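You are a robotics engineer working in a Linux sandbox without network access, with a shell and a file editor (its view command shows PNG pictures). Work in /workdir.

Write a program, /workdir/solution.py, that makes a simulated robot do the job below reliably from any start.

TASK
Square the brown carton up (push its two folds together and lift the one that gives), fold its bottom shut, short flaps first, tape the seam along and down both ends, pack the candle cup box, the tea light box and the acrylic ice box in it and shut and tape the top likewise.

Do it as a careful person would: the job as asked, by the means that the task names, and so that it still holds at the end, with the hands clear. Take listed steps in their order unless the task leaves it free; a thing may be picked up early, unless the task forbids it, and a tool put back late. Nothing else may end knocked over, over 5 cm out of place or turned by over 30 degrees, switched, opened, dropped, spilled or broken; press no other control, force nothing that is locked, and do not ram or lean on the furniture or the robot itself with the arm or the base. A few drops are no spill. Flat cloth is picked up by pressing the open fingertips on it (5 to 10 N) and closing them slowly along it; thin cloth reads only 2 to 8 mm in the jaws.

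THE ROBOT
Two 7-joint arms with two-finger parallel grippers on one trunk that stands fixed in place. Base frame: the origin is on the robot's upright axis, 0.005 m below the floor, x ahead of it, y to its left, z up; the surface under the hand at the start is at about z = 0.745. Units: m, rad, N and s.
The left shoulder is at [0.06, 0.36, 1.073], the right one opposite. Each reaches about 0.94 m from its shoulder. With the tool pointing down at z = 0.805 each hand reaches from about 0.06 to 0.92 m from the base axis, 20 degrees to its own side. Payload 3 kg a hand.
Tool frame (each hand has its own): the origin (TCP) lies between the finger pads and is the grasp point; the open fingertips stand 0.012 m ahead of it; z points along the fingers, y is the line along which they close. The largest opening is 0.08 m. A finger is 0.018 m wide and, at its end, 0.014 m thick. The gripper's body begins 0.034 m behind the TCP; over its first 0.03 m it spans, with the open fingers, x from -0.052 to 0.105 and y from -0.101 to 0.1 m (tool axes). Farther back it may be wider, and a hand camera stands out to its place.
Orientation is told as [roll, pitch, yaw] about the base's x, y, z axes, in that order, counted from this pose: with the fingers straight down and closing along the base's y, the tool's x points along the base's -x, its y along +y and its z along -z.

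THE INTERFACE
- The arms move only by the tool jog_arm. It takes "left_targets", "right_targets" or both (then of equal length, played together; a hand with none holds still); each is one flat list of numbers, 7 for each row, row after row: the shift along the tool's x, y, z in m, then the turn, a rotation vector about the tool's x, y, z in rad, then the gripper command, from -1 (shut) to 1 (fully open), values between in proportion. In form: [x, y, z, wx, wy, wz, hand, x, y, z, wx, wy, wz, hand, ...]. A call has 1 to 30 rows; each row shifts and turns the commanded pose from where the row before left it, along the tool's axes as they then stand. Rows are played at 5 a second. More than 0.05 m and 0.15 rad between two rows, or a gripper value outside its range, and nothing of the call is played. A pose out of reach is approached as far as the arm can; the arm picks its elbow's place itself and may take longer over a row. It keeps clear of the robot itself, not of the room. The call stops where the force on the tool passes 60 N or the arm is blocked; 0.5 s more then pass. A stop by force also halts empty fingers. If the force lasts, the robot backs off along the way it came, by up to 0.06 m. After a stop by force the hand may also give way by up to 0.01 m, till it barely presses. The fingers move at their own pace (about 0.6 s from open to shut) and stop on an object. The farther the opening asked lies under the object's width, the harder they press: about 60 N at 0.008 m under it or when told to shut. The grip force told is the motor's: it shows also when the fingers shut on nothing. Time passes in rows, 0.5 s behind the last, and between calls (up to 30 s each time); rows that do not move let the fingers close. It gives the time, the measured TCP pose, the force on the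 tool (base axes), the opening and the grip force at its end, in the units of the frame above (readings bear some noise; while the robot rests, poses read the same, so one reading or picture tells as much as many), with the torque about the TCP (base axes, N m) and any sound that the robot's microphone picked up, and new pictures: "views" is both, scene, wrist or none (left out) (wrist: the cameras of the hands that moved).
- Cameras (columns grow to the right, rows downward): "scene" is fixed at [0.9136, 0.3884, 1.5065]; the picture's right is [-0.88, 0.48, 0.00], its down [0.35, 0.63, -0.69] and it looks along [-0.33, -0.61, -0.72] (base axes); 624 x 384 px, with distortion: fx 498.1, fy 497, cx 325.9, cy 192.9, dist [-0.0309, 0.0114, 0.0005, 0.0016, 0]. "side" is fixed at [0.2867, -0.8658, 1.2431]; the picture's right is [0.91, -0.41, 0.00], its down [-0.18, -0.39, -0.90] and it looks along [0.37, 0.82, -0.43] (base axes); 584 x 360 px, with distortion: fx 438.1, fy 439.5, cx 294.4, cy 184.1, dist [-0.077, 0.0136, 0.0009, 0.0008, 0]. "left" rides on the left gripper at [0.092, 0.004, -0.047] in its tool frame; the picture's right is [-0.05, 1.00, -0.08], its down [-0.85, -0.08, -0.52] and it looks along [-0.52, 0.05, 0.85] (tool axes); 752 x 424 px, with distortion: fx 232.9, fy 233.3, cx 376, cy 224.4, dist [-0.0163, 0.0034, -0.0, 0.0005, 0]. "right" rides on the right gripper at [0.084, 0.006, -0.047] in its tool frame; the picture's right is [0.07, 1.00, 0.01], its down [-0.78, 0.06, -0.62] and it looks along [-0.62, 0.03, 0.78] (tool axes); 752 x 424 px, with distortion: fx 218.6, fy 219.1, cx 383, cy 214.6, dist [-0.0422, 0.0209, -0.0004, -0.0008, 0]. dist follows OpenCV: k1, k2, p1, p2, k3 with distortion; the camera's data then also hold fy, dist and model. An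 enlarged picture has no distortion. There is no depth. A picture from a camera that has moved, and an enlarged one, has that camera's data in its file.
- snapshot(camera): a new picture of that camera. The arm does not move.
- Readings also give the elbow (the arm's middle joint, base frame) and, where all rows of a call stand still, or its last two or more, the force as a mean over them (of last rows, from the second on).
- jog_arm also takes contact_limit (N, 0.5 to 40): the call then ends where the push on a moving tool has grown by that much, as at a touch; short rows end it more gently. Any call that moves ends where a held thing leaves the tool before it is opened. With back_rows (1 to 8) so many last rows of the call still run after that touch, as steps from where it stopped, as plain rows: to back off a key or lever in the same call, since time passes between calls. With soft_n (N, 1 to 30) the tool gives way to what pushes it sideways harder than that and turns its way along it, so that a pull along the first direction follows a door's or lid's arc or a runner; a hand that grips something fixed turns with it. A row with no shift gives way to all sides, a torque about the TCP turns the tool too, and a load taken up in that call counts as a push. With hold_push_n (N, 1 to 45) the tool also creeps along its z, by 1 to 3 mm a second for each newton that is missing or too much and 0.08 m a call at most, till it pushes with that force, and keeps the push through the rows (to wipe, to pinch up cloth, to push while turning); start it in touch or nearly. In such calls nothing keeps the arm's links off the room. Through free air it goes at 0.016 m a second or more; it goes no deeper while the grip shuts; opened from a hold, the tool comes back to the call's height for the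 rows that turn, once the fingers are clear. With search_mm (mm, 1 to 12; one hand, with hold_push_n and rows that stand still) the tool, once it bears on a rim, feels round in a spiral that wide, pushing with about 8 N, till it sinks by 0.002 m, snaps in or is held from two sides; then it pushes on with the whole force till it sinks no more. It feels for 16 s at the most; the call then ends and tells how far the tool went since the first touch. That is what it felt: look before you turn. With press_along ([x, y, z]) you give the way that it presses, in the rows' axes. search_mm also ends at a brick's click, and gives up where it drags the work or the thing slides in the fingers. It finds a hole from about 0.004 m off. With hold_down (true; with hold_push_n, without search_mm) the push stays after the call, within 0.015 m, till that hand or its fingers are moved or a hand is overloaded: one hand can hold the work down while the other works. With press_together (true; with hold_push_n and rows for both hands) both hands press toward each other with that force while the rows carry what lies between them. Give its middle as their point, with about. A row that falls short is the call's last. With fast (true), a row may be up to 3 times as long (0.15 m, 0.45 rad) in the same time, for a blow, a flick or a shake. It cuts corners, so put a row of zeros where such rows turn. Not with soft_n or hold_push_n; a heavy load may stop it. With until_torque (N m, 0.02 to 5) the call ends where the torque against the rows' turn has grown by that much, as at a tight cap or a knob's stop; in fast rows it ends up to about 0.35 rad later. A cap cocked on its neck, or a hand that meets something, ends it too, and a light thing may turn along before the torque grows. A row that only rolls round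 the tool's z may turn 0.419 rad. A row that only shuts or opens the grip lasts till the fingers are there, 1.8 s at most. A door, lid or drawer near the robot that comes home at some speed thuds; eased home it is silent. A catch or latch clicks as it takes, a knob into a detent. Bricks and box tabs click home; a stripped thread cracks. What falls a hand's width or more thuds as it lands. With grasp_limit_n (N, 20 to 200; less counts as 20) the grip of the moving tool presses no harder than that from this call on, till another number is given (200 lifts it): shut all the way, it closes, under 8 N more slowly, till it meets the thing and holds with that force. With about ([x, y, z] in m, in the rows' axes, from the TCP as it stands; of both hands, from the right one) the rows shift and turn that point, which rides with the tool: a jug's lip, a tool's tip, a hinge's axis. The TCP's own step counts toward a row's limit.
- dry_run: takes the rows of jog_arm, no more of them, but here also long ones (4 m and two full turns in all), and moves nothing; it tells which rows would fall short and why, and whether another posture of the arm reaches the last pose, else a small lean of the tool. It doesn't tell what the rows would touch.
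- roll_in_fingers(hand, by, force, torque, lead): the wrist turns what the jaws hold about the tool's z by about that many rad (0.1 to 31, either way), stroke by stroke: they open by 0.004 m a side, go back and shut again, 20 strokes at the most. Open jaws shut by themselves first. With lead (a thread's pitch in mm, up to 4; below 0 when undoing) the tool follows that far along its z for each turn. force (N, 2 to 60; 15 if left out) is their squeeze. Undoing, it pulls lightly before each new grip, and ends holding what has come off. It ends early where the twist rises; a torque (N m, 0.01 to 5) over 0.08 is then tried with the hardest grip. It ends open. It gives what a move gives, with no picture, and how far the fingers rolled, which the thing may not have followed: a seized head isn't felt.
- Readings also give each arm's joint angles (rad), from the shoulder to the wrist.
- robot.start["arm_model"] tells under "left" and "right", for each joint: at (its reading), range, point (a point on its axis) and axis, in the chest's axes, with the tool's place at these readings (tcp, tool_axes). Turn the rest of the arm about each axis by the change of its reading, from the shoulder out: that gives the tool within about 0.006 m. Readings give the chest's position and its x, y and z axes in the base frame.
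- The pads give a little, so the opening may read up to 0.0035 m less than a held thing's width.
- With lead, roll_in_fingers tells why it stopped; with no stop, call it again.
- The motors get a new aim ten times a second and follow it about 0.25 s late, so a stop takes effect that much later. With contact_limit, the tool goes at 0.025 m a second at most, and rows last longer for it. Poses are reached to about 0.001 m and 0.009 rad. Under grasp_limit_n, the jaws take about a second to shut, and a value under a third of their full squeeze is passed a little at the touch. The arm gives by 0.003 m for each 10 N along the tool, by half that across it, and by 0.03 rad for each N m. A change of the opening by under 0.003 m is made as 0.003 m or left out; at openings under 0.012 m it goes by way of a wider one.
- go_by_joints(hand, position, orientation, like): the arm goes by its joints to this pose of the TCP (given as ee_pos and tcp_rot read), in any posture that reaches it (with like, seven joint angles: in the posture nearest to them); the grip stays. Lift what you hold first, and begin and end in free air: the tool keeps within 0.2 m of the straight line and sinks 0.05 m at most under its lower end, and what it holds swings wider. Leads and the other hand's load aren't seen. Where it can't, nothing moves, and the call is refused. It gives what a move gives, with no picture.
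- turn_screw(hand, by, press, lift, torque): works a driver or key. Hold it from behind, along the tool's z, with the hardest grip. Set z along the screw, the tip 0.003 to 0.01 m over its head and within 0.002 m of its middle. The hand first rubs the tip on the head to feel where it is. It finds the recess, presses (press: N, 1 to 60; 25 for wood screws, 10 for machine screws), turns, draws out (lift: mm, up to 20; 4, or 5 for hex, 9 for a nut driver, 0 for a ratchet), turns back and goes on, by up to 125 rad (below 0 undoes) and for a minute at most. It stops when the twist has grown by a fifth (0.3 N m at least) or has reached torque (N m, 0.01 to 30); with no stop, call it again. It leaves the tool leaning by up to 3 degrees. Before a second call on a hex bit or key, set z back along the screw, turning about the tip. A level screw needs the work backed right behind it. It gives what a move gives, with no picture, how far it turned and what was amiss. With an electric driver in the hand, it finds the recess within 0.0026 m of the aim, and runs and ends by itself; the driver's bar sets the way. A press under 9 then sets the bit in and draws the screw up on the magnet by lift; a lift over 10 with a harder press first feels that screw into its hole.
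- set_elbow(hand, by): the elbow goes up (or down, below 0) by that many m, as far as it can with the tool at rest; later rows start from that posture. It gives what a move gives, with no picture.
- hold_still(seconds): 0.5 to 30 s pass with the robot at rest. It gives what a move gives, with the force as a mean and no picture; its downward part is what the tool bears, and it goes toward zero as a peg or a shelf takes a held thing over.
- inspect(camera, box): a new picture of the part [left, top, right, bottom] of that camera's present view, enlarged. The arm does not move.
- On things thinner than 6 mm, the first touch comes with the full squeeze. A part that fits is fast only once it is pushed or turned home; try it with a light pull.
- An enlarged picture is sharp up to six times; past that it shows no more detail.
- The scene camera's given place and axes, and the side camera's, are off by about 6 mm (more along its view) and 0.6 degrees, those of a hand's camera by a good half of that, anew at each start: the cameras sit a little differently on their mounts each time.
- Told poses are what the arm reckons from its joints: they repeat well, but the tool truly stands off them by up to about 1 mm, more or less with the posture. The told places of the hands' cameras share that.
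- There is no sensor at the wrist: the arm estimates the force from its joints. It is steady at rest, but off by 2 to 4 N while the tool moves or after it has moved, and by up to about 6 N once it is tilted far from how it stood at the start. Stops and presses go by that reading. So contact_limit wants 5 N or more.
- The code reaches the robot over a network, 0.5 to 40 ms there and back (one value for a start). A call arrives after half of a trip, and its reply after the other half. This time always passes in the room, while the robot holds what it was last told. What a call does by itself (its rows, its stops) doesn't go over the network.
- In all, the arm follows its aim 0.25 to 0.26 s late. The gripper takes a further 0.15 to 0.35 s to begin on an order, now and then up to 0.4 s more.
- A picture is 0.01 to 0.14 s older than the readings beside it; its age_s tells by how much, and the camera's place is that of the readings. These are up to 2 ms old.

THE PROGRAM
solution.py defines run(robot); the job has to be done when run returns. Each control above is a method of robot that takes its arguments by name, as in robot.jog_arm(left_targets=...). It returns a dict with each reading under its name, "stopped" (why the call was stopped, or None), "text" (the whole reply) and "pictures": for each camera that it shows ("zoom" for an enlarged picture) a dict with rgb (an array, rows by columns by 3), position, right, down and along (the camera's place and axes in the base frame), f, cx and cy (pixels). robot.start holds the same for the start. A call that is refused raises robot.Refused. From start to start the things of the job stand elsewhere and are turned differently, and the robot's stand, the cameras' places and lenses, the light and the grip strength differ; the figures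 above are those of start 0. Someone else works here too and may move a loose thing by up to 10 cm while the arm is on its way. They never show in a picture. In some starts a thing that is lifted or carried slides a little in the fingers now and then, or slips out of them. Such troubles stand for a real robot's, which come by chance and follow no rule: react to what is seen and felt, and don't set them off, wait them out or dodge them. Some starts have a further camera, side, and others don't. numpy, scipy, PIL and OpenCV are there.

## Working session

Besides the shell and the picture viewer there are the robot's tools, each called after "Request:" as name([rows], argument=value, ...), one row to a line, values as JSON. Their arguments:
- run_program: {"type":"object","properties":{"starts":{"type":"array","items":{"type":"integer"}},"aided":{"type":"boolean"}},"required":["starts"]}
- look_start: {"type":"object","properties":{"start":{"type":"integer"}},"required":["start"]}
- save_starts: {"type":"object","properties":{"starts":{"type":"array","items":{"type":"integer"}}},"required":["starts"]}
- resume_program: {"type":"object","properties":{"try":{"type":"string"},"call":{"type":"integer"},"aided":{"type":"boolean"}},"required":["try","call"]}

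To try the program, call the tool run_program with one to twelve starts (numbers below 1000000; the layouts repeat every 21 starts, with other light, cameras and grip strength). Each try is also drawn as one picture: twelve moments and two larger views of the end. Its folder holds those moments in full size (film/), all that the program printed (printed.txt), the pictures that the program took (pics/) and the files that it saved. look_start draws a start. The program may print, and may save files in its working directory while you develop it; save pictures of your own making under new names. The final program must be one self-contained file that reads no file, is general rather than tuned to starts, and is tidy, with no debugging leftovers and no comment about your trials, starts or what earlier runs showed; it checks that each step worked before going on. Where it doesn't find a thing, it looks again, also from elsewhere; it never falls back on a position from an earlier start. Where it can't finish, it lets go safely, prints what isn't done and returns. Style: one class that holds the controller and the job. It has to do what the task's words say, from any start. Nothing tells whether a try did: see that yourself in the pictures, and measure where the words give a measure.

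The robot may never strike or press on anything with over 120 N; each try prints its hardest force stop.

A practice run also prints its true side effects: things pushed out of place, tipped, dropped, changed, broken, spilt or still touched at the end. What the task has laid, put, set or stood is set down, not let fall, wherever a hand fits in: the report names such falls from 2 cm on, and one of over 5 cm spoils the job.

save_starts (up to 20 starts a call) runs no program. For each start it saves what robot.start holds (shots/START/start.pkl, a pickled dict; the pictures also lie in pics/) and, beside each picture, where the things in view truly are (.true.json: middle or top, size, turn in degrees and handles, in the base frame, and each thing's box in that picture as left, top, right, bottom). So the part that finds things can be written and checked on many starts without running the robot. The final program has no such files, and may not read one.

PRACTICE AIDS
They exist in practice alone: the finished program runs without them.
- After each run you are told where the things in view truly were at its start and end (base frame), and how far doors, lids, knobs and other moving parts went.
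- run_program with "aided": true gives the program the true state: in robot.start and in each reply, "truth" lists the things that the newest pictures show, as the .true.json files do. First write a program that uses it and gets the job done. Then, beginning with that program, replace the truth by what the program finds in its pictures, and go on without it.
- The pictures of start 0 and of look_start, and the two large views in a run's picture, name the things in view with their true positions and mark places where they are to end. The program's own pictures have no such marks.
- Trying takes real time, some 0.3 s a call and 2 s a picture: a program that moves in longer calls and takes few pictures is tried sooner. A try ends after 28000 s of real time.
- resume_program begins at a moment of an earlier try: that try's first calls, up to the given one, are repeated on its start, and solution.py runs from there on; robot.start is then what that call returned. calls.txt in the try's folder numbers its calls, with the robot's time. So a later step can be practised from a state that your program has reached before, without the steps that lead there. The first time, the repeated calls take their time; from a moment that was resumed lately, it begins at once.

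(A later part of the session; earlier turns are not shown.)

```bash
cd /workdir && cat src/c_look.py src/d_plan.py src/f_open.py
```

```text
    # ------------------------------------------------------------------ looking

    def look(self, hands=HANDS):
        self.settle(hands, views="wrist")
        return [view_of(self.reading["pictures"][hand], self.mounts[hand]) for hand in hands]

    def look_round(self, offset):
        views = []
        for x, y, z, inward, tilt in SURVEY:
            self.move({hand: (offset + [x, y * SIDE[hand], z], lean(-heading(-inward * SIDE[hand]), tilt), OPEN)
                       for hand in HANDS})
            views += self.look()
        self.home(*HANDS)
        return views

    def spot(self, views, item, within, yaws, height=0.0):
        """A thing as the views bear it out best, and the share of its edges that show. A box may lie on either face,
        on the table or on the flat carton; a carton that is not yet squared may stand at any angle."""
        trials = laid(item, self.table) if item.name in BOXES else [changed(item)]
        if item.name in BOXES and not height and self.carton.lying:
            trials += laid(item, self.table + 3 * BOARD)
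        if item.name == "carton" and item.angle != FLAT and not self.squared:
            trials += [changed(item, angle=float(angle)) for angle in range(3, 85 if item.lying else 115, 13)]
        outside = self.carton if self.squared and item.name in BOXES else None
        found = [(locate(views, trial, within, yaws, height=height, outside=outside), trial) for trial in trials]
        return max(found, key=lambda entry: entry[0] + 0.04 * (entry is found[0]))[::-1]

    def make_out(self, views):
        """Finds the things of the job anywhere ahead. Returns the names of those that do not show."""
        middle, self.table = np.array([0.65, -0.05, 0.0]), TABLE
        found = [self.spot(views, thing(name, middle), 0.55, np.arange(0, 180, 6), 0.012) for name in BOXES]
        self.table = np.median([box.middle[2] - box.size[2] / 2 for box, _ in found])
        flat = thing("carton", middle + UP * (self.table + BOARD), lying=True, angle=FLAT, folds=np.zeros(4), lower_fold=0)
        found += [self.spot(views, item, 0.6, np.arange(-180, 180, 3))
                  for item in (thing("tape gun", middle + UP * (self.table + 0.029)), flat)]
        *self.boxes, self.gun, self.carton = map(first, found)
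        return [item.name for item, support in found if support < 0.27]

    def survey(self):
        """Finds the things, the table's height and edges, and how the hands' cameras truly sit."""
        for offset in (Y * -0.06, X * 0.03 - Y * 0.15):
            views = self.look_round(offset)
            missing = self.make_out(views)
            if not missing:
                break
        require(not missing, "not to be seen: " + ", ".join(missing))
        things = [*self.boxes, self.gun, self.carton]
        rise = self.touch_table(things) - self.table
        self.table += rise
        for item in things:
            item.middle[2] = self.table + item.size[2] / 2 if item.name in BOXES else item.middle[2] + rise
        errors = [(mount, "error", step) for mount in self.mounts.values() for step in np.diag([0.003] * 3 + [0.006] * 3)]
        fit(views, things, errors + [knob for item in things for knob in knobs_of(item)])
        self.leaflet = thing("leaflet", [0.8, -0.05, self.table])
        if locate(views, self.leaflet, 0.5, np.arange(-180, 20, 2), tries=10) < 0.45:
            self.leaflet = None
        self.table_edges = table_edges(views, self.table, np.array([item.middle for item in [*things, self.leaflet] if item]))
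        if self.leaflet:
            self.table_edges.append(short_of_wall(self.leaflet, self.table_edges))
        self.gun_home = changed(self.gun)

    def touch_table(self, things):
        """Feels for the table's height at a bare spot among the things."""
        blocks = blocks_of(things)
        spots = np.random.default_rng(0).dirichlet([0.5] * len(things), 800) @ [item.middle for item in things]
        spots[:, 2] = self.table + 0.012
        ways = [(hand, (0 * X, lean(heading(yaw), 0), jaws(0.014))) for hand in HANDS for yaw in range(90, 271, 30)]
        spot = spots[np.argmin(risk(clearance(spots[:, None], blocks) - 0.03, most_room(ways, spots, blocks)) + 0.1 * spots @ X)]
        hand, (_, *rest) = max(ways, key=lambda way: most_room([way], spot, blocks))
        self.travel({hand: (spot + UP * 0.025, *rest)})
        require(not self.move({hand: (spot - UP * 0.02,)}, speed=0.012, contact_limit=6), "the table is not where it seems")
        height = self.pose(hand)[0][2] - 0.0123
        self.home(hand)
        return height

    def vantage(self, hand, item, swing, distance):
        """A pose from which a hand's camera sees a thing, past the carton if that stands before it."""
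        out, options = heading(bearing(shoulder(hand) - item.middle) - swing * SIDE[hand]), []
        screens = [] if item is self.carton else shape(self.carton)[0]
        for away in np.linspace(-0.04, 0.26, 6):
            position, axes = np.r_[(item.middle + out * away)[:2], self.table + 0.33], lean(out, 150 * away - 15)
            beyond = max(strain(hand, position, axes) - 0.97, 0.3 - position[0], 0)
            seen = in_sight(outline(item), position + axes @ CAMERA, screens).mean()
            options.append((1000 * beyond - seen + 2 * abs(away - distance), (position, axes, OPEN)))
        return min(options, key=first)[1]

    def look_from(self, goals):
        """Travels to poses, by way of home where an empty arm has twisted, and looks with those hands."""
        self.home(*(hand for hand in goals if self.twist(hand) > 0.8 and not self.load))
        self.travel(goals)
        return self.look(list(goals))

    def find(self, item):
        """Looks where a thing is now, from other places too if need be. Returns the views that show it."""
        hands, looks = nearer_hands(item), [(15, 0.2, 0.22), (45, 0.2, 0.3)]
        if item is not self.carton or item.lying:
            hands, looks = hands[:1], [*looks, (15, -0.04, 0.3)]
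            self.make_way(*hands)
        for swing, distance, within in looks:
            views = self.look_from({hand: self.vantage(hand, item, swing, distance) for hand in hands})
            seen, support = self.spot(views, item, within, item.yaw + np.arange(-90, 90, 3))
            self.log("found", seen, support)
            if support > (0.35 if item is self.carton else 0.5) - 0.08 * near(seen, item, 0.03, 10):
                vars(item).update(vars(seen))
                return views
        raise RuntimeError("the %s is not to be seen" % item.name)

    def approach(self, item, goals):
        """Travels to poses close by a thing, and makes sure that it has not been moved meanwhile."""
        views, there, elsewhere = self.look_from(goals), changed(item), changed(item)
        support = fit(views, [there], knobs_of(there))
        gain = locate(views, elsewhere, 0.12, item.yaw + np.arange(-30, 31, 3)) - support
        seen = elsewhere if gain > 0.12 else there
        self.log("approach", item, there, elsewhere, gain, support)
        require(near(seen, item, 0.008 if support > 0.33 else 0.02, 6), "the %s has been moved" % item.name)

    def find_carton(self):
        """Looks at the standing carton, and at how far each of its upper flaps is folded."""
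        views = self.find(self.carton)
        for index in (1, 3, 0, 2):
            self.carton.folds[index] = seen_fold(views, self.carton, index)
        fit(views, [self.carton], knobs_of(self.carton))
        self.log("carton", views)

    # ------------------------------------------------------------------ planning

    def on_table(self, points):
        """How far each point lies inside the table's edges."""
        return np.min([1 + 0 * points @ X] + [offset - points @ normal for normal, offset in self.table_edges], axis=0)

    def standing(self, place, yaw, shut, folds=0.0):
        """The squared carton as it would stand on its flaps' tips or on its shut bottom."""
        middle = np.r_[place[:2], self.table + (TO_SHUT_FACE if shut else TO_FLAP_TIPS)]
        return thing("carton", middle, yaw, lying=False, angle=90.0, folds=np.full(4, folds), lower_fold=90 * shut)

    def work_at(self, yaw, long, states):
        """The hands' outermost stages round a carton at the origin, and the room that this work takes up.
        Each state tells whether the carton stands on its shut bottom, and whether its upper end is being closed."""
        stages, items = [], []
        for shut, closing in states:
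            carton = self.standing(np.zeros(2), yaw, shut, -55.0 * shut)
            stages += [{"left": on_flap(*flap, 12)} for flap in swivelling(carton, carton.middle, -90)[::3]]
            items += [changed(carton, yaw=yaw + by) for by in (0, 30, 60)]
            if shut:
                stages += [bending(held_flaps(carton, long), *stage) for stage in ((107, 0.08), (55, 0))]
            elif long:
                stages += [clasping(carton, *stage) for stage in ((0, 0, -0.03), (0.06, 60, 0), (0.06, 120, 0), (-0.048, 180, -0.03))]
            if closing:
                guns = [rolling(carton, *place) for place in TAPE_CORNERS if long]
                stages += [pushing(carton, sides(carton, long), *stage) for stage in ((-62, 0.05), (-25, 0))]
                stages += [trapping(carton, fold, 0, away) for fold in (carton.folds[1], 60) for away in (0, 0.04) if not long]
                stages += [{"right": (gun.middle, gun.frame @ DOWN)} for gun in guns]
                items += guns
        return stages, taken_up(stages, items)

    def plan_work(self):
        """Chooses where the carton is to stand, and its yaws for work on the long and on the short flaps."""
        places, options = level_grid(X * 0.56, 10, 0.016).reshape(-1, 3), {True: [], False: []}
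        states = (False, True), (True, False), (True, True)
        for long, yaw in ((True, 0), (True, 5), (True, 10), (False, -100), (False, -90), (False, -80)):
            stages, points = self.work_at(yaw, long, states[::2])
            leaflet, gun = (clearance(points + places[:, None], blocks_of([item])) for item in (self.leaflet, self.gun))
            cost = risk(reach_to_spare(stages, places), leaflet, self.on_table(places) - 0.11) + 0.1 * risk(gun.clip(0))
            options[long].append((cost + 0.004 * abs(wrap(yaw, 90)) + 0.5 * length(places - X * 0.56), yaw))
        best = sum(np.min([*map(first, choices)], axis=0) for choices in options.values()).argmin()
        yaws = {long: min(choices, key=lambda choice: choice[0][best])[1] for long, choices in options.items()}
        ahead, whole = (np.concatenate([self.work_at(yaw, long, part)[1] for long, yaw in yaws.items()]) + places[best]
                        for part in (states[:2], states[::2]))
        self.work = SimpleNamespace(place=places[best], yaws=yaws, room_ahead=ahead, whole_room=whole,
                                    tall=self.standing(places[best], yaws[True], False, 45.0),
                                    splayed=self.standing(places[best], yaws[False], True, -55.0),
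                                    gun=self.within_grasp(self.gun, [self.leaflet]))
        self.log("work")

    def plan_opening(self):
        """Chooses where the flat carton is to be opened. Returns it there, and the room that squaring it up takes."""
        flat, fixed, options = self.carton, blocks_of([self.leaflet, self.gun]), []
        shifts = level_grid(self.work.place - flat.middle * [1, 1, 0], 10, 0.02).reshape(-1, 3)
        gun_way = self.way_of_gun(self.leaflet)
        for by in range(-100, 101, 10):
            turned, ajar = (changed(flat, yaw=flat.yaw + by, angle=angle) for angle in (FLAT, 35))
            stages, ways = [opening(turned, *stage) for stage in OPENING[::3]], raising(ajar, 0.02)
            points = taken_up(stages + [dict(ways)], [turned])
            ends = flat.middle + heading(turned.yaw) * [[-0.095], [0.2]] + shifts[:, None]
            cost = risk(reach_to_spare(stages, shifts) - 0.01, most_room(ways, shifts, fixed) - 0.01,
                        clearance(points + shifts[:, None], fixed),
                        self.on_table(flat.middle + shifts) - 0.08, self.on_table(ends).min(axis=1) - 0.03)
            cost += 8 * (0.01 - self.apart(ajar, shifts, gun_way)).clip(0)
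            options += [(effort, changed(turned, middle=flat.middle + shift), points + shift)
                        for effort, shift in zip(cost + 0.7 * length(shifts) + 0.001 * abs(by), shifts) if effort < 3]
        least = min(clearance(outline(flat), fixed), 0.01) - 0.003
        standing = [self.standing(self.work.place, yaw, True) for yaw in range(0, 180, 15)]
        for _, goal, points in sorted(options, key=first):
            if clearance(taken_up([], between(flat, goal)), fixed) > least:
                return goal, np.r_[points, taken_up([], standing)]
        raise RuntimeError("there is no room to open the carton")

    def others(self, *items):
        names = [item.name for item in items]
        return [other for other in (self.leaflet, self.gun, self.carton, *self.boxes) if other and other.name not in names]

    def free_grips(self, item, pitches=PITCHES):
        return [way for way in grips(item, pitches) if room(*way, blocks_of(self.others(item))) > 0.002]

    def shifts_on_table(self, item, cells, cell):
        """The shifts that leave a thing safely on the table, and its outline after each."""
        shifts = level_grid(0 * X, cells, cell).reshape(-1, 3)
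        rims = outline(item) + shifts[:, None]
        safe = self.on_table(rims).min(axis=1) > (0.005 if item.name in BOXES else -0.03)
        safe &= length((item.middle + shifts)[:, :2]) < 1.05
        return shifts[safe], rims[safe]

    def within_grasp(self, item, others, pitches=PITCHES):
        """The thing at the nearest place that it can slide to among the others, and where it is good to grip."""
        (shifts, rims), solid = self.shifts_on_table(item, 30, 0.01), blocks_of(others)
        least = min(clearance(outline(item), solid), 0.006) - 0.002
        cost = risk(most_room(grips(item, pitches), shifts, solid) - 0.003) + 0.5 * length(shifts)
        ways = [way for way in tows(item) + presses(item) if room(*way, solid) > -0.005]
        cost += 0.2 * risk(most_room(ways or presses(item), shifts, solid).clip(0))
        cost += np.any([clearance(rims - shifts[:, None] * share, solid) < least for share in np.arange(0, 1, 0.1)], axis=0)
        require(cost.min(initial=1) < 1, "the %s cannot be got at" % item.name)
        return changed(item, middle=item.middle + shifts[cost.argmin()])

    def uncovering(self, item, pitches):
        """The least shift of the squared carton that leaves room to grip a thing or, failing this, one that leaves room to
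        set it down elsewhere; else None."""
        carton, solid = self.carton, blocks_of(self.others(self.carton))
        shifts = self.shifts_on_table(changed(carton, folds=np.zeros(4)), 14, 0.015)[0]
        freed = np.max([np.minimum(room(hand, pose, blocks_of(self.others(item, carton))),
                                   clearance(arm_points(hand, *pose) - shifts[:, None], bulk(carton)) - 0.008)
                        for hand, pose in grips(item, pitches)], axis=0)
        points = taken_up([shifting(carton)], [carton])
        passing = np.min([clearance(points + shifts[:, None] * share, solid) for share in np.linspace(0.2, 1, 5)], axis=0)
        stages = [shifting(carton), {nearer_hands(item)[0]: (carton.middle, DOWN)}]
        cost = risk(passing, reach_to_spare(stages, shifts), self.on_table(carton.middle + shifts) - 0.06)
        away = shifts @ unit(carton.middle - item.middle) * bool(self.free_grips(item))
        cost += np.minimum(risk(freed - 0.002), 1.15 - 4.5 * away.clip(0, 0.12)) + 0.5 * length(shifts) + (length(shifts) < 0.021)
        return shifts[cost.argmin()] if cost.min() < 1 else None

    def moves_ahead(self, item, shifts):
        """How often a thing would have to be moved again before it is used, for each shift of these."""
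        work, fixed = self.work, [self.leaflet, self.work.gun if item.name in BOXES else None]
        upright = most_room(grips(item, PACKING.get(item.name, [0])[-1:]), shifts, blocks_of([work.splayed, *fixed]))
        hidden = [most_room(grips(item, PITCHES), shifts, blocks_of([carton, *fixed])) < 0.015 for carton in (work.tall, work.splayed)]
        in_the_way = np.minimum(self.apart(item, shifts, work.room_ahead), upright) < 0.015
        return sum(hidden) + in_the_way + 3 * risk((self.apart(item, shifts, work.gun_way) - 0.012).clip(0)) * (item.name in BOXES)

    def apart(self, item, shifts, busy):
        return clearance(busy[busy[:, 2] < self.table + 0.08] - shifts[:, None], blocks_of([item]))

    def free_spot(self, item, busy, pitches):
        """The thing at a place that it can be lifted to and gripped at again, or None. That is clear of the busy points
        or, failing this, nearer the middle, where the other hand can take it on."""
        others, options = self.others(item), []
        solid, loose = blocks_of(others), blocks_of([other for other in others if other.name in (*BOXES, "tape gun")])
        for by in range(-90, 91, 30):
            turned = changed(item, yaw=item.yaw + by)
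            if item.name in BOXES:
                turned.middle = np.r_[item.middle[:2], self.table + item.size[2] / 2]
            shifts, rims = self.shifts_on_table(turned, 40, 0.015)
            cost = risk(clearance(rims, solid) - 0.005, clearance(rims, loose) - 0.03, self.on_table(rims).min(axis=1) + 0.01)
            shifts, cost = shifts[cost < 1], cost[cost < 1]
            cost += risk(most_room([(hand, carried(pose, item, turned)) for hand, pose in self.free_grips(item)], shifts, solid) - 0.003)
            shifts, cost = shifts[cost < 1], cost[cost < 1]
            margins = self.apart(turned, shifts, busy) - 0.012, most_room(grips(turned, pitches), shifts, solid) - 0.005
            effort = np.where(np.min(margins, axis=0) > 0, risk(*margins) + 0.5 * (length(shifts) + self.moves_ahead(turned, shifts)),
                              6 + 5 * length(item.middle + shifts - self.work.place)) + cost + 0.0003 * abs(by)
            options += [(value, changed(turned, middle=turned.middle + shift)) for value, shift in zip(effort, shifts)]
        least, spot = min(options, key=first, default=(6, item))
        if least >= 6:
            return None if near(item, spot, 0.04, 360) else spot
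        waiting = [box for box in self.boxes if box is not item and clearance(busy, blocks_of([box])) < 0.012]
        return leaving_room([option for option in options if option[0] < 6], len(waiting))

    # ------------------------------------------------------------------ squaring the carton up

    def lay_out(self):
        """Draws the flat carton toward its place till both hands have room to open it."""
        carton, blocks = self.carton, blocks_of(self.others(self.carton))
        self.find(carton)
        for wanted in (0.03, 0.02, 0.012, 0.008, 0.004, 0):
            spare = [room(*way, blocks) for stage in OPENING for way in opening(carton, *stage).items()]
            spare.append(most_room(raising(changed(carton, angle=35), 0.02), 0, blocks))
            if min(spare) > wanted or near(carton, self.work.flat, 0.012, 5):
                return
            self.slide(carton, self.work.flat)
        raise RuntimeError("the carton does not slide")

    def open_up(self):
        """Pushes the carton's two folds together and lifts the one that gives."""
        if self.carton.angle > 15 and most_room(raising(self.carton, 0.02), 0, []) > -0.015:
            return
        self.lay_out()
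        stages = [opening(self.carton, *stage) for stage in OPENING]
        self.approach(self.carton, {hand: raised(pose, 0.06) for hand, pose in stages[0].items()})
        self.move({hand: raised(pose, 0.012) for hand, pose in stages[0].items()}, speed=0.08)
        self.settle()
        self.aim = {hand: self.pose(hand) for hand in HANDS}
        self.move(*stages[:2], speed=0.03)
        self.carton.angle = 35.0
        for stage in stages[2:4]:
            self.move(stage, speed=0.015)
        self.move(*stages[4:], speed=0.04, spin=0.25)
        self.log("opened")
        self.wait(SETTING)
        self.move(*stages[:5:-1], *(opening(self.carton, angle, -0.004, 12, 25) for angle in (35, 25)), speed=0.04, spin=0.25)
        self.move({hand: (position + axes[:, 0] * 0.02 + UP * 0.04,) for hand, (position, axes) in self.aim.items()}, speed=0.1)
        self.find(self.carton)
        require(self.carton.angle > 15, "the carton stays flat")

    def stand_up(self):
        """Lifts the half open carton by a bottom flap, and stands it on its top flaps."""
        carton = self.carton
        if not carton.lying:
            return
        self.open_up()
        goal = self.standing(self.work.place, carton.yaw + wrap(self.work.yaws[False] - carton.yaw, 180), False)
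        goal.angle, out, ways = carton.angle, heading(goal.yaw + 90), {}
        for (hand, pose), (_, before) in zip(raising(carton), raising(carton, 0.04)):
            camera = turn(UP, goal.yaw - carton.yaw) @ pose[1][:, 0]
            ways[hand] = before, pose, *((hinge_of(goal, out) + UP * height, frame(-slant(out, tilt), camera))
                                         for height, tilt in ((0.114, 10), (0.054, 5)))
        hand = min(HANDS, key=lambda hand: max(strain(hand, *pose[:2]) for pose in ways[hand]))
        before, pose, hanging, down = ways[hand]
        self.make_way(hand)
        self.approach(carton, {hand: raised(back_from(pose, 0.08), 0.05)})
        self.follow({hand: [raised(before, -0.02), raised(pose, -0.02), raised(pose, 0.005)]}, speed=0.1)
        self.shut_on_flaps([hand], lift=0.18)
        self.move({hand: hanging}, speed=0.12)
        self.log("hanging")
        self.move({hand: down}, speed=0.04)
        vars(carton).update(vars(goal))
        self.let_go([hand])
        self.find_carton()

    def shear(self):
        """Works the carton past square by its short flaps, so that it springs back to square."""
        carton = self.carton
        goal = self.standing(self.work.place, carton.yaw + wrap(self.work.yaws[False] - carton.yaw, 180), False)
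        beyond = 135 if carton.angle < 90 else 70
        self.pinch(held_flaps(carton, False), 5 - np.mean(carton.folds[::2]), 10)
        self.move(bending(held_flaps(carton, False), 25, 0.03), speed=0.1)
        for start, end, seconds in ((carton.angle, beyond, SETTING), (beyond, 90, 0.5)):
            states = [changed(goal, angle=angle) for angle in np.linspace(start, end, 12)]
            self.move(*(bending(held_flaps(state, False), 25, 0.03) for state in states), speed=0.1, spin=0.45)
            self.wait(seconds)
        self.move(bending(held_flaps(goal, False), 12, 0.001), speed=0.05)
        vars(carton).update(vars(goal))
        self.let_go(HANDS)
        self.find_carton()
        require(abs(carton.angle - 90) < 3, "the carton does not stay square")
        self.squared = True
```

```bash
cd /workdir && cat src/a_image.py
```

```text
# ---------------------------------------------------------------------- shapes
# A block is four rows: its middle and its three half edges. A line is its two ends.
BLOCK_EDGES = np.array([[np.r_[1, np.roll([end, a, b], axis)] for end in (-1, 1)]
                        for a in (-1, 1) for b in (-1, 1) for axis in range(3)])


def thing(name, middle, yaw=0.0, **more):
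    return SimpleNamespace(name=name, middle=np.array(middle, float), yaw=yaw, pitch=0.0, frame=np.eye(3), **more)


def laid(box, floor):
    """The ways in which a box may lie at its place on a floor of that height."""
    long, wide, high = BOXES[box.name]
    return [changed(box, size=size, middle=np.r_[box.middle[:2], floor + size[2] / 2])
            for size in ((long, wide, high), (long, high, wide))]


def changed(item, **changes):
    return SimpleNamespace(**{**vars(item), **changes})


def near(item, goal, distance, degrees):
    return np.linalg.norm(item.middle - goal.middle) < distance and abs(item.yaw - goal.yaw) < degrees


def carton_blocks(carton):
    """Walls and flaps. A lying carton is placed by its lowest wall, a standing one by its middle."""
    across, tube = (UP, Y) if carton.lying else (Y, UP)
    short = X * cos(carton.angle) + across * sin(carton.angle)
    end = X * sin(carton.angle) - across * cos(carton.angle)
    middle = short * WIDTH / 2 * carton.lying
    walls = [(X * LENGTH / 2, end, short * WIDTH / 2, SHORT_HINGE), (short * WIDTH / 2, across, X * LENGTH / 2, LONG_HINGE)]
    walls += [(-place, -out, along, hinge) for place, out, along, hinge in walls]
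    blocks = []
    for (place, out, along, hinge), upper_fold in zip(walls, carton.folds):
        blocks.append([middle + place + out * BOARD / 2, along, tube * hinge, out * BOARD / 2])
        for way, fold in ((tube, upper_fold), (-tube, carton.lower_fold)):
            flap, board = (way * cos(fold) - out * sin(fold)) * FLAP / 2, (out * cos(fold) + way * sin(fold)) * BOARD / 2
            blocks.append([middle + place + way * hinge + flap + board, along - unit(along) * 0.003, flap, board])
    return blocks


def ring(middle, radius):
    return [[middle + heading(angle) * radius, middle + heading(angle + 15) * radius] for angle in range(0, 360, 15)]


def edges_of(blocks):
    return np.einsum("eki,bij->bekj", BLOCK_EDGES, blocks).reshape(-1, 2, 3)


def axes_of(item):
    return item.frame @ turn(UP, item.yaw) @ turn(Y, item.pitch)


def shape(item):
    """The blocks that a thing fills and the edges by which it is known, in the base frame."""
    if item.name == "tape gun":
        blocks = [[X * -0.0515 - UP * 0.001, X * 0.063, Y * 0.0105, UP * 0.0155],
                  [ROLL_TOP - UP * 0.026, X * 0.05, Y * 0.05, UP * 0.025], [X * 0.155 - Y * 0.03, X * 0.035, Y * 0.025, UP * 0.025]]
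        lines = [*edges_of(blocks[:1]), *ring(ROLL_TOP, 0.054), *ring(ROLL_TOP, 0.037)]
    elif item.name == "leaflet":
        foot, half, rise = Y * -0.096 + UP * 0.004, X * 0.21, Y * 0.144 + UP * 0.258
        blocks = [[foot + rise / 2 + Y * 0.1, half, rise / 2, Y * 0.1]]
        lines = [[foot - half, foot + half], [foot - half, foot - half + rise], [foot + half, foot + half + rise]]
    else:
        blocks = carton_blocks(item) if item.name == "carton" else [[0 * X, *np.diag(item.size) / 2]]
        lines = edges_of(blocks)
        if item.name == "carton" and min(item.folds) >= 90:
            lid = [UP * (TO_SHUT_FACE - BOARD / 2), X * (LENGTH / 2 - 0.003), Y * (WIDTH / 2), UP * BOARD / 2]
            lines = edges_of([lid, *blocks[::3], *blocks[2::3]])
    spin = axes_of(item).T
    return np.array(blocks) @ spin + np.outer([1, 0, 0, 0], item.middle), np.array(lines) @ spin + item.middle


def bulk(item):
    """The blocks to keep out of. For the carton, one spans each pair of opposite walls with their flaps."""
    blocks, axes = shape(item)[0], axes_of(item)
    if item.name != "carton":
        return blocks
    pairs = [edges_of(blocks[np.arange(12) // 3 % 2 == long]).reshape(-1, 3) @ axes for long in (0, 1)]
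    return [np.r_[[corners.min(axis=0) + corners.max(axis=0)], np.diag(np.ptp(corners, axis=0))] / 2 @ axes.T for corners in pairs]


def blocks_of(items):
    return [block for item in items if item for block in bulk(item)]


def outline(item):
    """Points along the edges of a thing's blocks."""
    lines = edges_of(shape(item)[0])
    return np.concatenate([along_lines(lines, *sampling(lines, 0.029)), lines[::3].reshape(-1, 3)])


def between(item, goal):
    """A thing at steps along its straight way to a goal."""
    count = int(np.linalg.norm(goal.middle - item.middle) / 0.03 + abs(goal.yaw - item.yaw) / 10) + 2
    return [changed(item, middle=middle, yaw=yaw)
            for middle, yaw in zip(np.linspace(item.middle, goal.middle, count), np.linspace(item.yaw, goal.yaw, count))]


def clearance(points, blocks):
    """How far the nearest of the points stays from the blocks, below 0 inside one. Takes many sets of points at once."""
    least = np.ones(points.shape[:-2])
    for middle, *halves in blocks:
        inverse = np.linalg.inv(halves)
        beyond = (abs((points - middle) @ inverse) - 1) / length(inverse.T)
        least = np.minimum(least, beyond.max(axis=-1).min(axis=-1, initial=1.0))
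    return least


def sampling(lines, spacing):
    """Spreads points over lines: for each its line and its share of the way along that."""
    counts = np.round(np.linalg.norm(lines[:, 1] - lines[:, 0], axis=1) / spacing + 0.1).astype(int)
    return np.repeat(np.arange(len(lines)), counts), np.concatenate([(np.arange(n) + 0.5) / max(n, 1) for n in counts])


def along_lines(lines, which, share):
    return lines[which, 0] + (lines[which, 1] - lines[which, 0]) * share[:, None]


def in_sight(points, eye, blocks):
    seen = np.ones(len(points), bool)
    for middle, *halves in blocks:
        inverse = np.linalg.inv(halves * (1 - 0.0003 / np.linalg.norm(halves, axis=1))[:, None])
        start, way = (points - middle) @ inverse, (eye - points) @ inverse + 1e-9
        low, high = (-1 - start) / way, (1 - start) / way
        seen &= np.minimum(low, high).max(axis=1).clip(0) >= np.maximum(low, high).min(axis=1)
    return seen


# ---------------------------------------------------------------------- pictures

def view_of(picture, mount):
    """A picture made ready for measuring. `mount.error` corrects the place and the axes of its camera."""
    lab = cv2.GaussianBlur(cv2.cvtColor(np.float32(picture["rgb"]) / 255, cv2.COLOR_RGB2Lab), (0, 0), 0.7)
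    colour = lab * np.float32([1, 1.5, 1.5])
    edges = edge_field(colour)
    return SimpleNamespace(picture=picture, mount=mount, colour=colour, edges=np.float32(np.dstack([edges.real, edges.imag])),
                           tint=lab[..., 1:] / (lab[..., :1] + 16))


def project(view, points):
    """The pixels at which points show; far outside the picture for those behind the camera."""
    picture, error = view.picture, view.mount.error
    axes = np.column_stack([picture["right"], picture["down"], picture["along"]])
    local = (points - picture["position"] - axes @ error[:3]) @ (axes @ Rotation.from_rotvec(error[3:]).as_matrix())
    depth = np.maximum(local[..., 2], 1e-6)
    x, y = (local[..., 0] / depth).clip(-2.5, 2.5), (local[..., 1] / depth).clip(-1.6, 1.6)
    k1, k2, p1, p2 = picture.get("dist", np.zeros(5))[:4]
    square = x * x + y * y
    scale = np.maximum(1 + square * (k1 + square * k2), 0.75) + 2 * (p1 * y + p2 * x)
    return np.stack([picture["cx"] + picture["f"] * (x * scale + p2 * square),
                     picture["cy"] + picture.get("fy", picture["f"]) * (y * scale + p1 * square)], axis=-1)


def shows(view, pixels):
    return ((pixels > 3) & (pixels < np.array(view.tint.shape[1::-1]) - 4)).all(axis=-1)


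def sample(image, pixels):
    return cv2.remap(image, np.float32(pixels), None, cv2.INTER_LINEAR, borderMode=cv2.BORDER_REPLICATE)


def edge_field(image):
    """Edges as complex numbers: the square of the gradient, summed over the colours."""
    gradient = cv2.Sobel(image, -1, 1, 0, scale=1 / 8) + 1j * cv2.Sobel(image, -1, 0, 1, scale=1 / 8)
    return (gradient ** 2).sum(axis=-1)


def level_grid(middle, cells, cell=CELL):
    steps = np.arange(-cells, cells + 1) * cell
    return middle + steps[None, :, None] * X + steps[:, None, None] * Y


def level_maps(views, grid, tint=None, contrast=2.5):
    """What the views agree on in a level plane: its edges, and where it has the given tint."""
    edges, paint, count = 0, np.zeros(grid.shape[:2]), 0.5
    for view in views:
        pixels = project(view, grid)
        shown, field = shows(view, pixels), edge_field(sample(view.colour, pixels))
        edges, count = edges + shown * field / (abs(field) + contrast ** 2), count + shown
        if tint is not None:
            off = np.linalg.norm(sample(view.tint, pixels) - tint, axis=-1) / (0.15 + 0.15 * np.hypot(*tint))
            paint += shown * np.exp(-off ** 2)
    return edges / count, cv2.blur(paint / count, (3, 3))


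def tinted(views, box):
    """The share of a box's top that shows its colour."""
    grid = box.middle + (level_grid(UP, 20, 0.045) * box.size / 2) @ axes_of(box).T
    return np.mean(level_maps(views, grid, TINTS[box.name])[1] > 0.15)


def candidates(views, item, within, yaws):
    """Yields (score, middle, yaw): a thing's own place, then where within that distance its level edges and colour show best."""
    blocks, lines = shape(item)
    lines = lines[abs(lines[:, 1, 2] - lines[:, 0, 2]) < 0.1 * np.linalg.norm(lines[:, 1] - lines[:, 0], axis=1)]
    which, share = sampling(lines, CELL)
    points = along_lines(lines, which, share)
    seen = in_sight(points, item.middle + UP * 0.3, blocks)
    offsets, outward = points[seen] - item.middle, np.cross(UP, (lines[:, 1] - lines[:, 0])[which[seen]])
    outward /= np.copysign(np.linalg.norm(outward, axis=1), (outward * offsets).sum(axis=1))[:, None]
    reach, rim = int(within / CELL), int(np.linalg.norm(offsets[:, :2], axis=1).max() / CELL) + 6
    scores = np.zeros((len(yaws), 2 * reach + 1, 2 * reach + 1), np.float32)
    layers = np.round((offsets[:, 2] - offsets[:, 2].max()) / 0.009)
    for part in (layers == layer for layer in np.unique(layers) if np.mean(layers == layer) > 0.05):
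        grid = level_grid(item.middle + UP * offsets[part, 2].mean(), reach + rim)
        edges, paint = level_maps(views, grid, TINTS.get(item.name))
        maps = cv2.GaussianBlur(np.float32(np.dstack([edges.real, edges.imag, paint])), (0, 0), 0.8)
        for score, yaw in zip(scores, yaws):
            places, outs = (vectors[part] @ turn(UP, yaw - item.yaw).T for vectors in (offsets, outward))
            doubled = (outs[:, 0] + 1j * outs[:, 1]) ** 2
            pattern = np.zeros((2 * rim + 1, 2 * rim + 1, 3), np.float32)
            for channel, aside, weight in ((0, 0, doubled.real), (1, 0, doubled.imag), (2, -0.01, 1), (2, 0.012, -0.8)):
                cells = np.round((places + outs * aside) / CELL).astype(int) + rim
                np.add.at(pattern, (cells[:, 1], cells[:, 0], channel), weight)
            score += cv2.matchTemplate(maps, pattern, cv2.TM_CCORR) / len(offsets)
    grid = level_grid(item.middle, reach)
    yield float(scores[abs(yaws - item.yaw).argmin(), reach, reach]), item.middle, item.yaw
    while scores.max() > 0:
        best = np.unravel_index(scores.argmax(), scores.shape)
        yield float(scores[best]), grid[best[1:]], float(yaws[best[0]])
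        scores[:, np.linalg.norm(grid - grid[best[1:]], axis=-1) < rim * CELL / 2] = 0


def edge_profiles(view, pixels, normals, span):
    """For each pixel, how clearly an edge crosses its normal at every half pixel within the span."""
    field = sample(view.edges, pixels[:, None] + normals[:, None] * np.arange(-span, span + 0.1, 0.5)[:, None])
    doubled = np.column_stack([normals[:, 0] ** 2 - normals[:, 1] ** 2, 2 * normals[:, 0] * normals[:, 1]])
    strength = np.float32((field * doubled[:, None]).sum(axis=-1).clip(0))
    return strength / (cv2.dilate(strength, np.ones((1, 9))) + 1.5 ** 2)


def normals_of(pixels, ahead):
    return unit((ahead - pixels)[:, ::-1] * [1, -1] + 1e-12)


def line_support(views, lines, blocks):
    """The share of the lines, as far as they are in sight, that lies on the pictures' edges."""
    which, share = sampling(lines, 0.006)
    points, found = along_lines(lines, which, share), [np.zeros(15)]
    for view in views:
        pixels = project(view, points)
        normals = normals_of(pixels, project(view, along_lines(lines, which, share + 0.01)))
        seen = shows(view, pixels) & in_sight(points, view.picture["position"], blocks)
        found.append(edge_profiles(view, pixels, normals, 4)[seen, 6:11].max(axis=1))
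    return np.concatenate(found).mean()


def seen_fold(views, carton, index):
    """The fold at which the tip and the sides of an upper flap show. Where none shows, it is the one expected."""
    found = [(0.53, carton.folds[index])]
    for fold in range(-60, 76, 2):
        blocks = shape(changed(carton, folds=np.where(np.arange(4) == index, fold, carton.folds)))[0]
        lines = edges_of(blocks[[3 * index + 1]])
        found.append((np.sqrt(line_support(views, lines[6::3], blocks) * line_support(views, lines[1::3], blocks)), fold))
    return max(found)[1]


def adjust(knobs, amounts):
    for (owner, name, step), amount in zip(knobs, amounts):
        setattr(owner, name, getattr(owner, name) + step * amount)


def best_amounts(profiles, slopes, span, blurs):
    """The knob amounts that bring the most points onto edges; `slopes` tells the pixels that each moves them."""
    rows, amounts = np.arange(len(profiles)), np.zeros(slopes.shape[1])

    def cost(trial, table):
        place = (2 * (slopes @ trial + span)).clip(0, 4 * span - 1e-3)
        low, high = table[rows, place.astype(int)], table[rows, place.astype(int) + 1]
        return trial @ trial - (low + (high - low) * (place % 1)).sum(), 2 * trial - 2 * (high - low) @ slopes

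    for blur in blurs:
        blurred = cv2.GaussianBlur(profiles, (0, 1), 2 * blur)
        for knob in np.eye(len(amounts)):
            amounts = min(amounts + knob * np.linspace(-1, 1, 21)[:, None], key=lambda trial: cost(trial, blurred)[0])
        amounts = minimize(cost, amounts, args=(blurred,), jac=True, method="BFGS", options={"maxiter": 80}).x
    return amounts, -cost(amounts, profiles)[0] / len(profiles)


def fit(views, items, knobs, span=16):
    """Turns knobs, (owner, attribute, likely error), till the things' edges lie on the pictures'. Returns the share that do."""
    def outlines():
        return [np.concatenate(parts) for parts in zip(*map(shape, items))]

    def trace(ahead=0.0):
        points = along_lines(outlines()[1], which, share + ahead)
        return np.concatenate([project(view, points[mask]) for view, mask in zip(views, masks)])

    support = 0.0
    for blurs in ((3, 1.5), (1.2, 0.6)):
        blocks, lines = outlines()
        which, share = sampling(lines, 0.009)
        spots = along_lines(lines, which, share)
        masks = [shows(view, project(view, spots)) & in_sight(spots, view.picture["position"], blocks) for view in views]
        owner = np.repeat(np.arange(len(views)), np.sum(masks, axis=1))
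        if len(owner) < 20:
            return 0.0
        pixels = trace()
        normals = normals_of(pixels, trace(0.01))
        profiles = np.concatenate([edge_profiles(views[n], pixels[owner == n], normals[owner == n], span)
                                   for n in np.unique(owner)])
        slopes = []
        for knob in knobs:
            adjust([knob], [0.01])
            slopes.append(((trace() - pixels) * normals).sum(axis=1) * 100)
            adjust([knob], [-0.01])
        amounts, support = best_amounts(profiles, np.column_stack(slopes), span, blurs)
        adjust(knobs, amounts)
    return support


def knobs_of(item, height=0.0):
    knobs = [(item, "middle", X * 0.008), (item, "middle", Y * 0.008), (item, "middle", UP * height), (item, "yaw", 5.0)]
    if item.name == "carton" and item.angle != FLAT:
        knobs += [(item, "angle", 6.0)] + [(item, "folds", flap * 10) for flap in np.eye(4)[item.folds < 85] if not item.lying]
    return knobs


def locate(views, item, within, yaws, tries=4, height=0.0, outside=None):
    """Moves a thing to the place that the pictures bear out best. Returns the share of its edges that show there."""
    found = []
    for score, middle, yaw in islice(candidates(views, item, within, yaws), tries):
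        trial = changed(item, middle=middle, yaw=yaw)
        support = fit(views, [trial], knobs_of(trial, height))
        support -= 0.3 * (item.name in BOXES and tinted(views, trial) < 0.3)
        if not (outside and near(trial, outside, 0.09, 360)):
            found.append((score + 2 * support, support, trial))
    _, support, trial = max(found, key=lambda entry: entry[0], default=(0, 0.0, item))
    vars(item).update(vars(trial))
    return support


def table_edges(views, height, inside):
    """Up to four square-set lines, (outward normal, offset), that show clearly round the points known to be on the table."""
    grid = level_grid(np.r_[inside.mean(axis=0)[:2], height], 230)
    edges = level_maps(views, grid, contrast=5.0)[0]
    points, edges = grid[abs(edges) > 0.15], edges[abs(edges) > 0.15]
    lines = []
    for angle in np.arange(0, 360, 0.5):
        normal, least = heading(angle), (inside @ heading(angle)).max()
        cells = ((points @ normal - least) / CELL + 1).clip(0, 150).astype(int)
        votes = np.bincount(cells, (edges * np.exp(-2j * np.radians(angle))).real.clip(0) ** 2, 151)[1:-1]
        votes = np.convolve(votes, [-1, -1, 0, 1, 2, 1, 0, -1, -1], "same")
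        lines.append((votes.max(), normal, least + (votes.argmax() + 0.5) * CELL))
    best = max((lines[start::180] for start in range(180)), key=lambda four: sum(map(first, four)))
    return [(normal, offset) for votes, normal, offset in best if votes > 100]


def short_of_wall(leaflet, edges):
    """A line, (normal, offset), that keeps the hands off the wall behind the leaflet."""
    back = heading(leaflet.yaw + 90)
    lines = [(-normal, 0.64 - offset) for normal, offset in edges if normal @ back < -0.8]
    return lines[0] if lines else (back, leaflet.middle @ back)
```

```bash
cd /workdir && cat src/a_poses.py; cat dev/lg.sh dev/sum.sh dev/sub.py; cat dev/smoke.py
```

```text
# ---------------------------------------------------------------------- poses of the hands

def opening(carton, angle, press, prop_lean, lift_lean):
    """Both hands at the folds of the lying carton: one props the fold on the table, the other lifts the one that gives."""
    along, edge = heading(carton.yaw), FINGERTIP[3]
    prop, lifter = HANDS if along[1] < 0 else HANDS[::-1]
    low = carton.middle - along * LENGTH / 2
    high = carton.middle + along * LENGTH / 2 + slant(along, 90 - angle) * WIDTH
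    prop_axes, lift_axes = lean(-along, prop_lean), lean(along, lift_lean)
    height = 0.0155 * sin(prop_lean) + 0.0025 * cos(prop_lean) + 0.0004 - BOARD
    steep = angle > 50
    inward = press / 2 + steep * (height * cos(angle) - BOARD) / sin(angle)
    return {prop: (low + UP * height + along * inward - prop_axes @ edge, prop_axes, jaws(0.04)),
            lifter: (high - unit(high - low) * press / 2 + steep * (UP * 0.003 - along * 0.002) - lift_axes @ edge, lift_axes, jaws(0.04))}


def raising(carton, away=0.0):
    """The ways, (hand, pose), to take the bottom flap of the lying carton's uppermost wall, or to stand `away` from it."""
    along, bottom = heading(carton.yaw), heading(carton.yaw - 90)
    hinge = carton.middle + slant(along, 90 - carton.angle) * WIDTH + bottom * (LONG_HINGE + away)
    return [(hand, (*on_flap(hinge - slant(bottom, 45) * 0.014, bottom, along * along[1] * SIDE[hand], 45), OPEN))
            for hand in HANDS]


def sides(carton, long):
    """The outward direction of the long or the short wall that faces each hand."""
    out = heading(carton.yaw + 90 + (0 if long else carton.angle))
    toward = out if long else heading(carton.yaw)
    return {hand: out * np.copysign(SIDE[hand], (out @ toward) * toward[1] * SIDE[hand]) for hand in HANDS}


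def hinge_of(carton, out):
    """The middle of the upper hinge of the wall that faces `out`."""
    along, across = heading(carton.yaw), heading(carton.yaw + carton.angle)
    if abs(out @ along) < 0.1:
        return carton.middle + across * np.sign(out @ across) * WIDTH / 2 + UP * LONG_HINGE
    return carton.middle + along * np.sign(out @ along) * LENGTH / 2 + UP * SHORT_HINGE


def held_flaps(carton, long):
    """For each hand its flap: the hinge, the outward direction and the side of the hand's camera."""
    return {hand: (hinge_of(carton, out), out, np.cross(UP, out) * SIDE[hand]) for hand, out in sides(carton, long).items()}


def on_flap(hinge, out, camera, splay, tilt=None):
    """A hand that holds a flap which is splayed outward by so many degrees."""
    return hinge + slant(out, splay) * 0.05, frame(-slant(out, splay if tilt is None else tilt), camera)


def bending(flaps, splay, lift):
    return {hand: raised(on_flap(*flap, splay), lift) for hand, flap in flaps.items()}


def flap_index(carton, out):
    return int(np.argmax([heading(carton.yaw + side + wall) @ out for side in (-90, 90) for wall in (carton.angle, 180)]))


def near_flap(carton):
    """The outward direction of the open flap that faces the robot, or else the left."""
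    outs = [out for long in (False, True) for out in sides(carton, long).values()]
    return min(outs, key=lambda out: out @ [1, -0.5, 0] + (carton.folds[flap_index(carton, out)] > 20))


def far_side(carton):
    """The outward direction of the long wall that faces away from the robot."""
    return heading(wrap(carton.yaw + 90, 180))


def swivelling(carton, goal, by):
    """The carton's near flap at steps along a turn and a slide to a goal."""
    out, flaps = near_flap(carton), []
    for step in between(carton, changed(carton, middle=goal, yaw=carton.yaw + by)):
        turned = turn(UP, step.yaw - carton.yaw) @ out
        flaps.append((hinge_of(step, turned), turned, np.cross(turned, UP)))
    return flaps


def on_face(carton, out, fold, radius, axes):
    """A hand whose fingertips touch the outside of a flap that is folded inward by so many degrees."""
    normal = slant(out, 90 - fold)
    return touching(hinge_of(carton, out) + slant(out, -fold) * radius + normal * BOARD, normal, axes), axes, jaws(0.07)


def pushing(carton, outs, fold, away=0.0):
    """Hands that push their flaps in from the side, or stand `away` from them."""
    folds, radii, leans = np.transpose(PUSHING)
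    return {hand: back_from(on_face(carton, out, fold, np.interp(fold, folds, radii), lean(out, np.interp(fold, folds, leans))), away)
            for hand, out in outs.items()}


def pressing(carton, out, camera):
    """The poses through which a hand presses a half folded long flap home from above."""
    return [on_face(carton, out, fold, 0.046, frame(-slant(out, 18), camera)) for fold in (35, 58, 70, 84, 100)]


def trapping(carton, fold, height, away=0.0):
    """The left hand on the side edge of the far long flap, or `away` from it; the right one's open fingertips so high
    over both short flaps."""
    out, side = far_side(carton), np.cross(UP, far_side(carton))
    flap = slant(out, -fold)
    edge = hinge_of(carton, out) + flap * 0.053 + side * (LENGTH / 2 - 0.013)
    return {"left": back_from((edge, frame(-side - flap * 0.15, -flap)), away),
            "right": (carton.middle - out * 0.03 + UP * (SHORT_HINGE + BOARD + 0.012 + height), frame(-UP, -out), OPEN)}


def clasping(carton, lift, turned, squeeze):
    """Both hands with their fingertips on the long walls of the carton, which is lifted and turned end over end."""
    outs, poses = sides(carton, True), {}
    for hand, out in outs.items():
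        axes = turn(outs["left"], turned) @ lean(out, 77 + 26 * turned / 180)
        spot = carton.middle + UP * (lift - 0.009) + out * (WIDTH / 2 + BOARD - squeeze)
        poses[hand] = touching(spot, out, axes), axes, OPEN
    return poses


def shifting(carton):
    """The hands that take a standing carton along: one at an open flap if there is one, or else both at its walls."""
    if min(carton.folds) < 20:
        return {"left": on_flap(*swivelling(carton, carton.middle, 0)[0], 20)}
    return clasping(carton, 0.02, 2 * carton.lower_fold, -0.03)


def seam(carton):
    """The direction of the seam, away from the robot."""
    return heading(wrap(carton.yaw, 180))


def rolling(carton, along, up, slope):
    """The tape gun with its roller at a place of the carton's section along the seam."""
    ahead = seam(carton)
    axes = frame(np.cross(ahead, UP), -slant(ahead, slope))
    return changed(thing("tape gun", carton.middle + ahead * along + UP * up - axes @ ROLLER), frame=axes)


def grips(item, pitches):
    """The ways, (hand, pose), to grip the tape gun by its handle or a box across its width."""
    along = heading(item.yaw)
    if item.name == "tape gun":
        return [("right", (item.middle + UP * 0.001, frame(-UP, -along), jaws(0.055)))]
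    _, width, height = item.size
    poses = [(item.middle + UP * (height / 2 - 0.015) + slant(way, pitch) * 0.012, frame(-slant(way, pitch), -way),
              jaws(width + 0.016)) for way in (along, -along) for pitch in pitches]
    return [(hand, pose) for pose in poses for hand in HANDS]


def on_roll(gun, short, tilt, gap):
    """The way to set the edge of the right hand's far pad on the gun's roll, so far short of its middle."""
    roll = gun.middle + axes_of(gun) @ ROLL_TOP
    out = unit((roll - shoulder("right")) * [1, 1, 0])
    axes = frame(-slant(out, -tilt), np.cross(out, UP))
    return "right", (roll - out * short - axes @ [0, -gap / 2, 0.012], axes, jaws(gap))


def presses(item):
    """The ways, (hand, pose), to set fingertips on a thing's top. On the tape gun they reach as far as they can."""
    if item.name == "tape gun":
        ways = [on_roll(item, short, tilt, 0.05) for short in (0.022, 0.028, 0.034, 0.04) for tilt in (33, 38)]
        return [min(ways, key=lambda way: max(strain("right", *way[1][:2]), 0.992))]
    if item.name == "carton":
        spot, yaws, grip = item.middle + heading(item.yaw) * LENGTH / 2 + UP * 0.008, range(0, 360, 45), OPEN
    else:
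        spot, yaws, grip = item.middle + UP * item.size[2] / 2, (90, 270), jaws(item.size[0] - 0.045)
    return [(hand, (spot + UP * 0.012, frame(-UP, heading(item.yaw + yaw)), grip)) for yaw in yaws for hand in HANDS]


def tows(item):
    """The ways, (hand, pose), to grip the tape gun from afar: by its handle's end, or between its roll and the boss on its hub."""
    if item.name != "tape gun":
        return []
    back = -heading(item.yaw)
    ways = [("right", (item.middle + back * 0.095 + UP * 0.001, lean(back, tilt), jaws(0.055))) for tilt in (0, 12, 24, 32)]
    return ways + [on_roll(item, 0.0535 - 0.08 * cos(tilt), tilt, 0.08) for tilt in (14, 23)]


def carried(pose, item, goal):
    """Where a hand's pose on a thing comes to when the thing is brought to a goal."""
    spin = axes_of(goal) @ axes_of(item).T
    return (goal.middle + spin @ (pose[0] - item.middle), spin @ pose[1], *pose[2:])


def room(hand, pose, blocks):
    """How much a pose has to spare, in the arm's reach and round the hand."""
    return np.minimum(ARM * (1 - strain(hand, *pose[:2])), clearance(arm_points(hand, *pose), blocks))


def toil(hand, pose, blocks):
    """Ranks poses: by their strain, unless they lack reach or room."""
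    effort = max(strain(hand, *pose[:2]), 0.88)
    return effort ** 8 + 1000 * max(effort - 0.985, 0) - 200 * min(room(hand, pose, blocks), 0.005)


def most_room(ways, shifts, blocks):
    """The room that the best of the ways has, for each shift of these."""
    return np.max([room(hand, (pose[0] + shifts, *pose[1:]), blocks) for hand, pose in ways], axis=0)


def reach_to_spare(stages, shifts):
    """How much reach the arms have to spare through all stages, for each shift of these."""
    return ARM * (1 - np.max([strain(hand, pose[0] + shifts, pose[1]) for stage in stages for hand, pose in stage.items()], axis=0))


def taken_up(stages, items):
    """Points, about a centimetre apart, over the hands at all stages and over the things."""
    points = np.concatenate([arm_points(hand, *pose) for stage in stages for hand, pose in stage.items()] + [*map(outline, items)])
    return points[np.unique(np.round(points / 0.01), axis=0, return_index=True)[1]]


def leaving_room(options, count):
    """Of the options, (effort, thing at a place), the one that is easiest together with so many more apart from it."""
    options = sorted(options, key=first)[::len(options) // 700 + 1]
    efforts, rims = np.array([effort for effort, _ in options]), np.array([outline(item) for _, item in options])
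    apart = free = np.array([clearance(rims, blocks_of([item])) > 0.042 for _, item in options])
    total = 1.01 * efforts
    for _ in range(count):
        further = np.where(free, efforts, 9)
        total, free = total + further.min(axis=1), free & apart[further.argmin(axis=1)]
    return options[total.argmin()][1]


def risk(*margins):
    """Grows steeply as any of the margins shrinks, and passes 1 before one is used up."""
    return sum(np.exp(-margin / 0.012) for margin in margins)
#!/bin/bash
# usage: lg.sh run_startN from to [width]
awk -v a=$2 -v b=$3 '{n=$1; if(n=="==")n=$2; gsub(/[][]/,"",n)} n+0>=a && n+0<=b' /workdir/runs/$1/log.txt | sed 's/; the commanded pose.*//; s/, approached as far as the arm can//; s/ (1 is at the shoulder)//g; s/  */ /g; s/ T \[.*//' | cut -c1-${4:-220}
#!/bin/bash
# usage: sum.sh run
for d in /workdir/runs/$1_start*; do echo "# $(basename $d) $(grep '^==' $d/log.txt | tail -1) | $(tail -1 $d/printed.txt | cut -c1-90)"; awk '/^==/{s=$4+1} /trouble:/{n=$1} /^TROUBLE/{print "  step " s " call " n ": " substr($0,9,230)}' $d/log.txt | sed 's/require:[0-9]* < //; s/:[0-9][0-9][0-9]*//g'; done
def sub(f,*pairs):
    f='/workdir/'+f; s=open(f).read()
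    if isinstance(pairs[0],str): pairs=[pairs]
    for a,b in pairs:
        assert a in s,(f,a); s=s.replace(a,b)
    open(f,'w').write(s)
def cut(f,a,b,new):
    f='/workdir/'+f; s=open(f).read(); i=s.index(a); k=s.index(b,i) if b else len(s)
    open(f,'w').write(s[:i]+new+s[k:])
"""Runs solution.py against a kinematic stub (no physics, vision stubbed, checks off) to catch plain coding errors."""
import os, sys, pickle, glob
os.chdir('/workdir'); G = {'__name__': '__main__'}
S = pickle.load(open('data/scenes.pkl', 'rb'))[int((sys.argv + [4])[1])]; start = pickle.load(open(glob.glob('shots/*/start.pkl')[0], 'rb'))
exec(compile(open('solution.py').read(), 'solution.py', 'exec'))
os.makedirs('tmp/smoke', exist_ok=True); os.chdir('tmp/smoke'); os.system('rm -f *')
class Stub:
    class Refused(Exception): pass
    def __init__(s): s.start = {k: v for k, v in start.items() if k != 'truth'}; s.o = dict(s.start, stopped=None, text='snap'); s.n = 0
    def jog_arm(s, **k):
        s.o = o = dict(s.o); s.n += 1
        for h in HANDS:
            rows = np.reshape(k.get(h + '_targets', []), (-1, 7)); assert len(rows) <= 30
            p, R = np.array(o[h + '_ee_pos']), Rotation.from_euler('xyz', o[h + '_tcp_rot']).as_matrix() @ DOWN
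            for r in rows:
                assert length(r[:3]) <= 0.05 and length(r[3:6]) <= 0.15 and abs(r[6]) <= 1, r
                p, R = p + R @ r[:3], R @ Rotation.from_rotvec(r[3:6]).as_matrix()
            o[h + '_ee_pos'], o[h + '_tcp_rot'] = p, Rotation.from_matrix(R @ DOWN).as_euler('xyz')
        return o
    def __getattr__(s, k): return lambda **kw: s.o
def require(c, t): pass
_locate = locate
def locate(views, item, *a, **k):
    if item.name == 'leaflet': vars(item).update(vars(S[1][5]))
    return 0.9
def fit(*a, **k): return 0.9
def tinted(*a): return 0.9
def line_support(*a): return 0.1
def table_edges(*a): return list(S[2])
def seen_fold(v, c, i): return c.folds[i]
def make_out(s, views):
    s.table = S[0]; s.boxes = [laid(b, s.table)[0] for b in S[1][:3]]; s.carton, s.gun = S[1][3:5]; return []
CartonJob.make_out = make_out; _tt = CartonJob.touch_table
CartonJob.touch_table = lambda s, t: (_tt(s, t), S[0])[1]
CartonJob.feel = lambda s, place, normal: (s.roll(place), 0.0)[1]
CartonJob.look = lambda s, hands=HANDS: (s.settle(hands), [])[1]
r = Stub(); run(r); print(r.n, 'calls'); os.system('grep -A30 "CRASH\\|TROUBLE" log.txt 2>/dev/null | tail -12 | cut -c1-200')
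```

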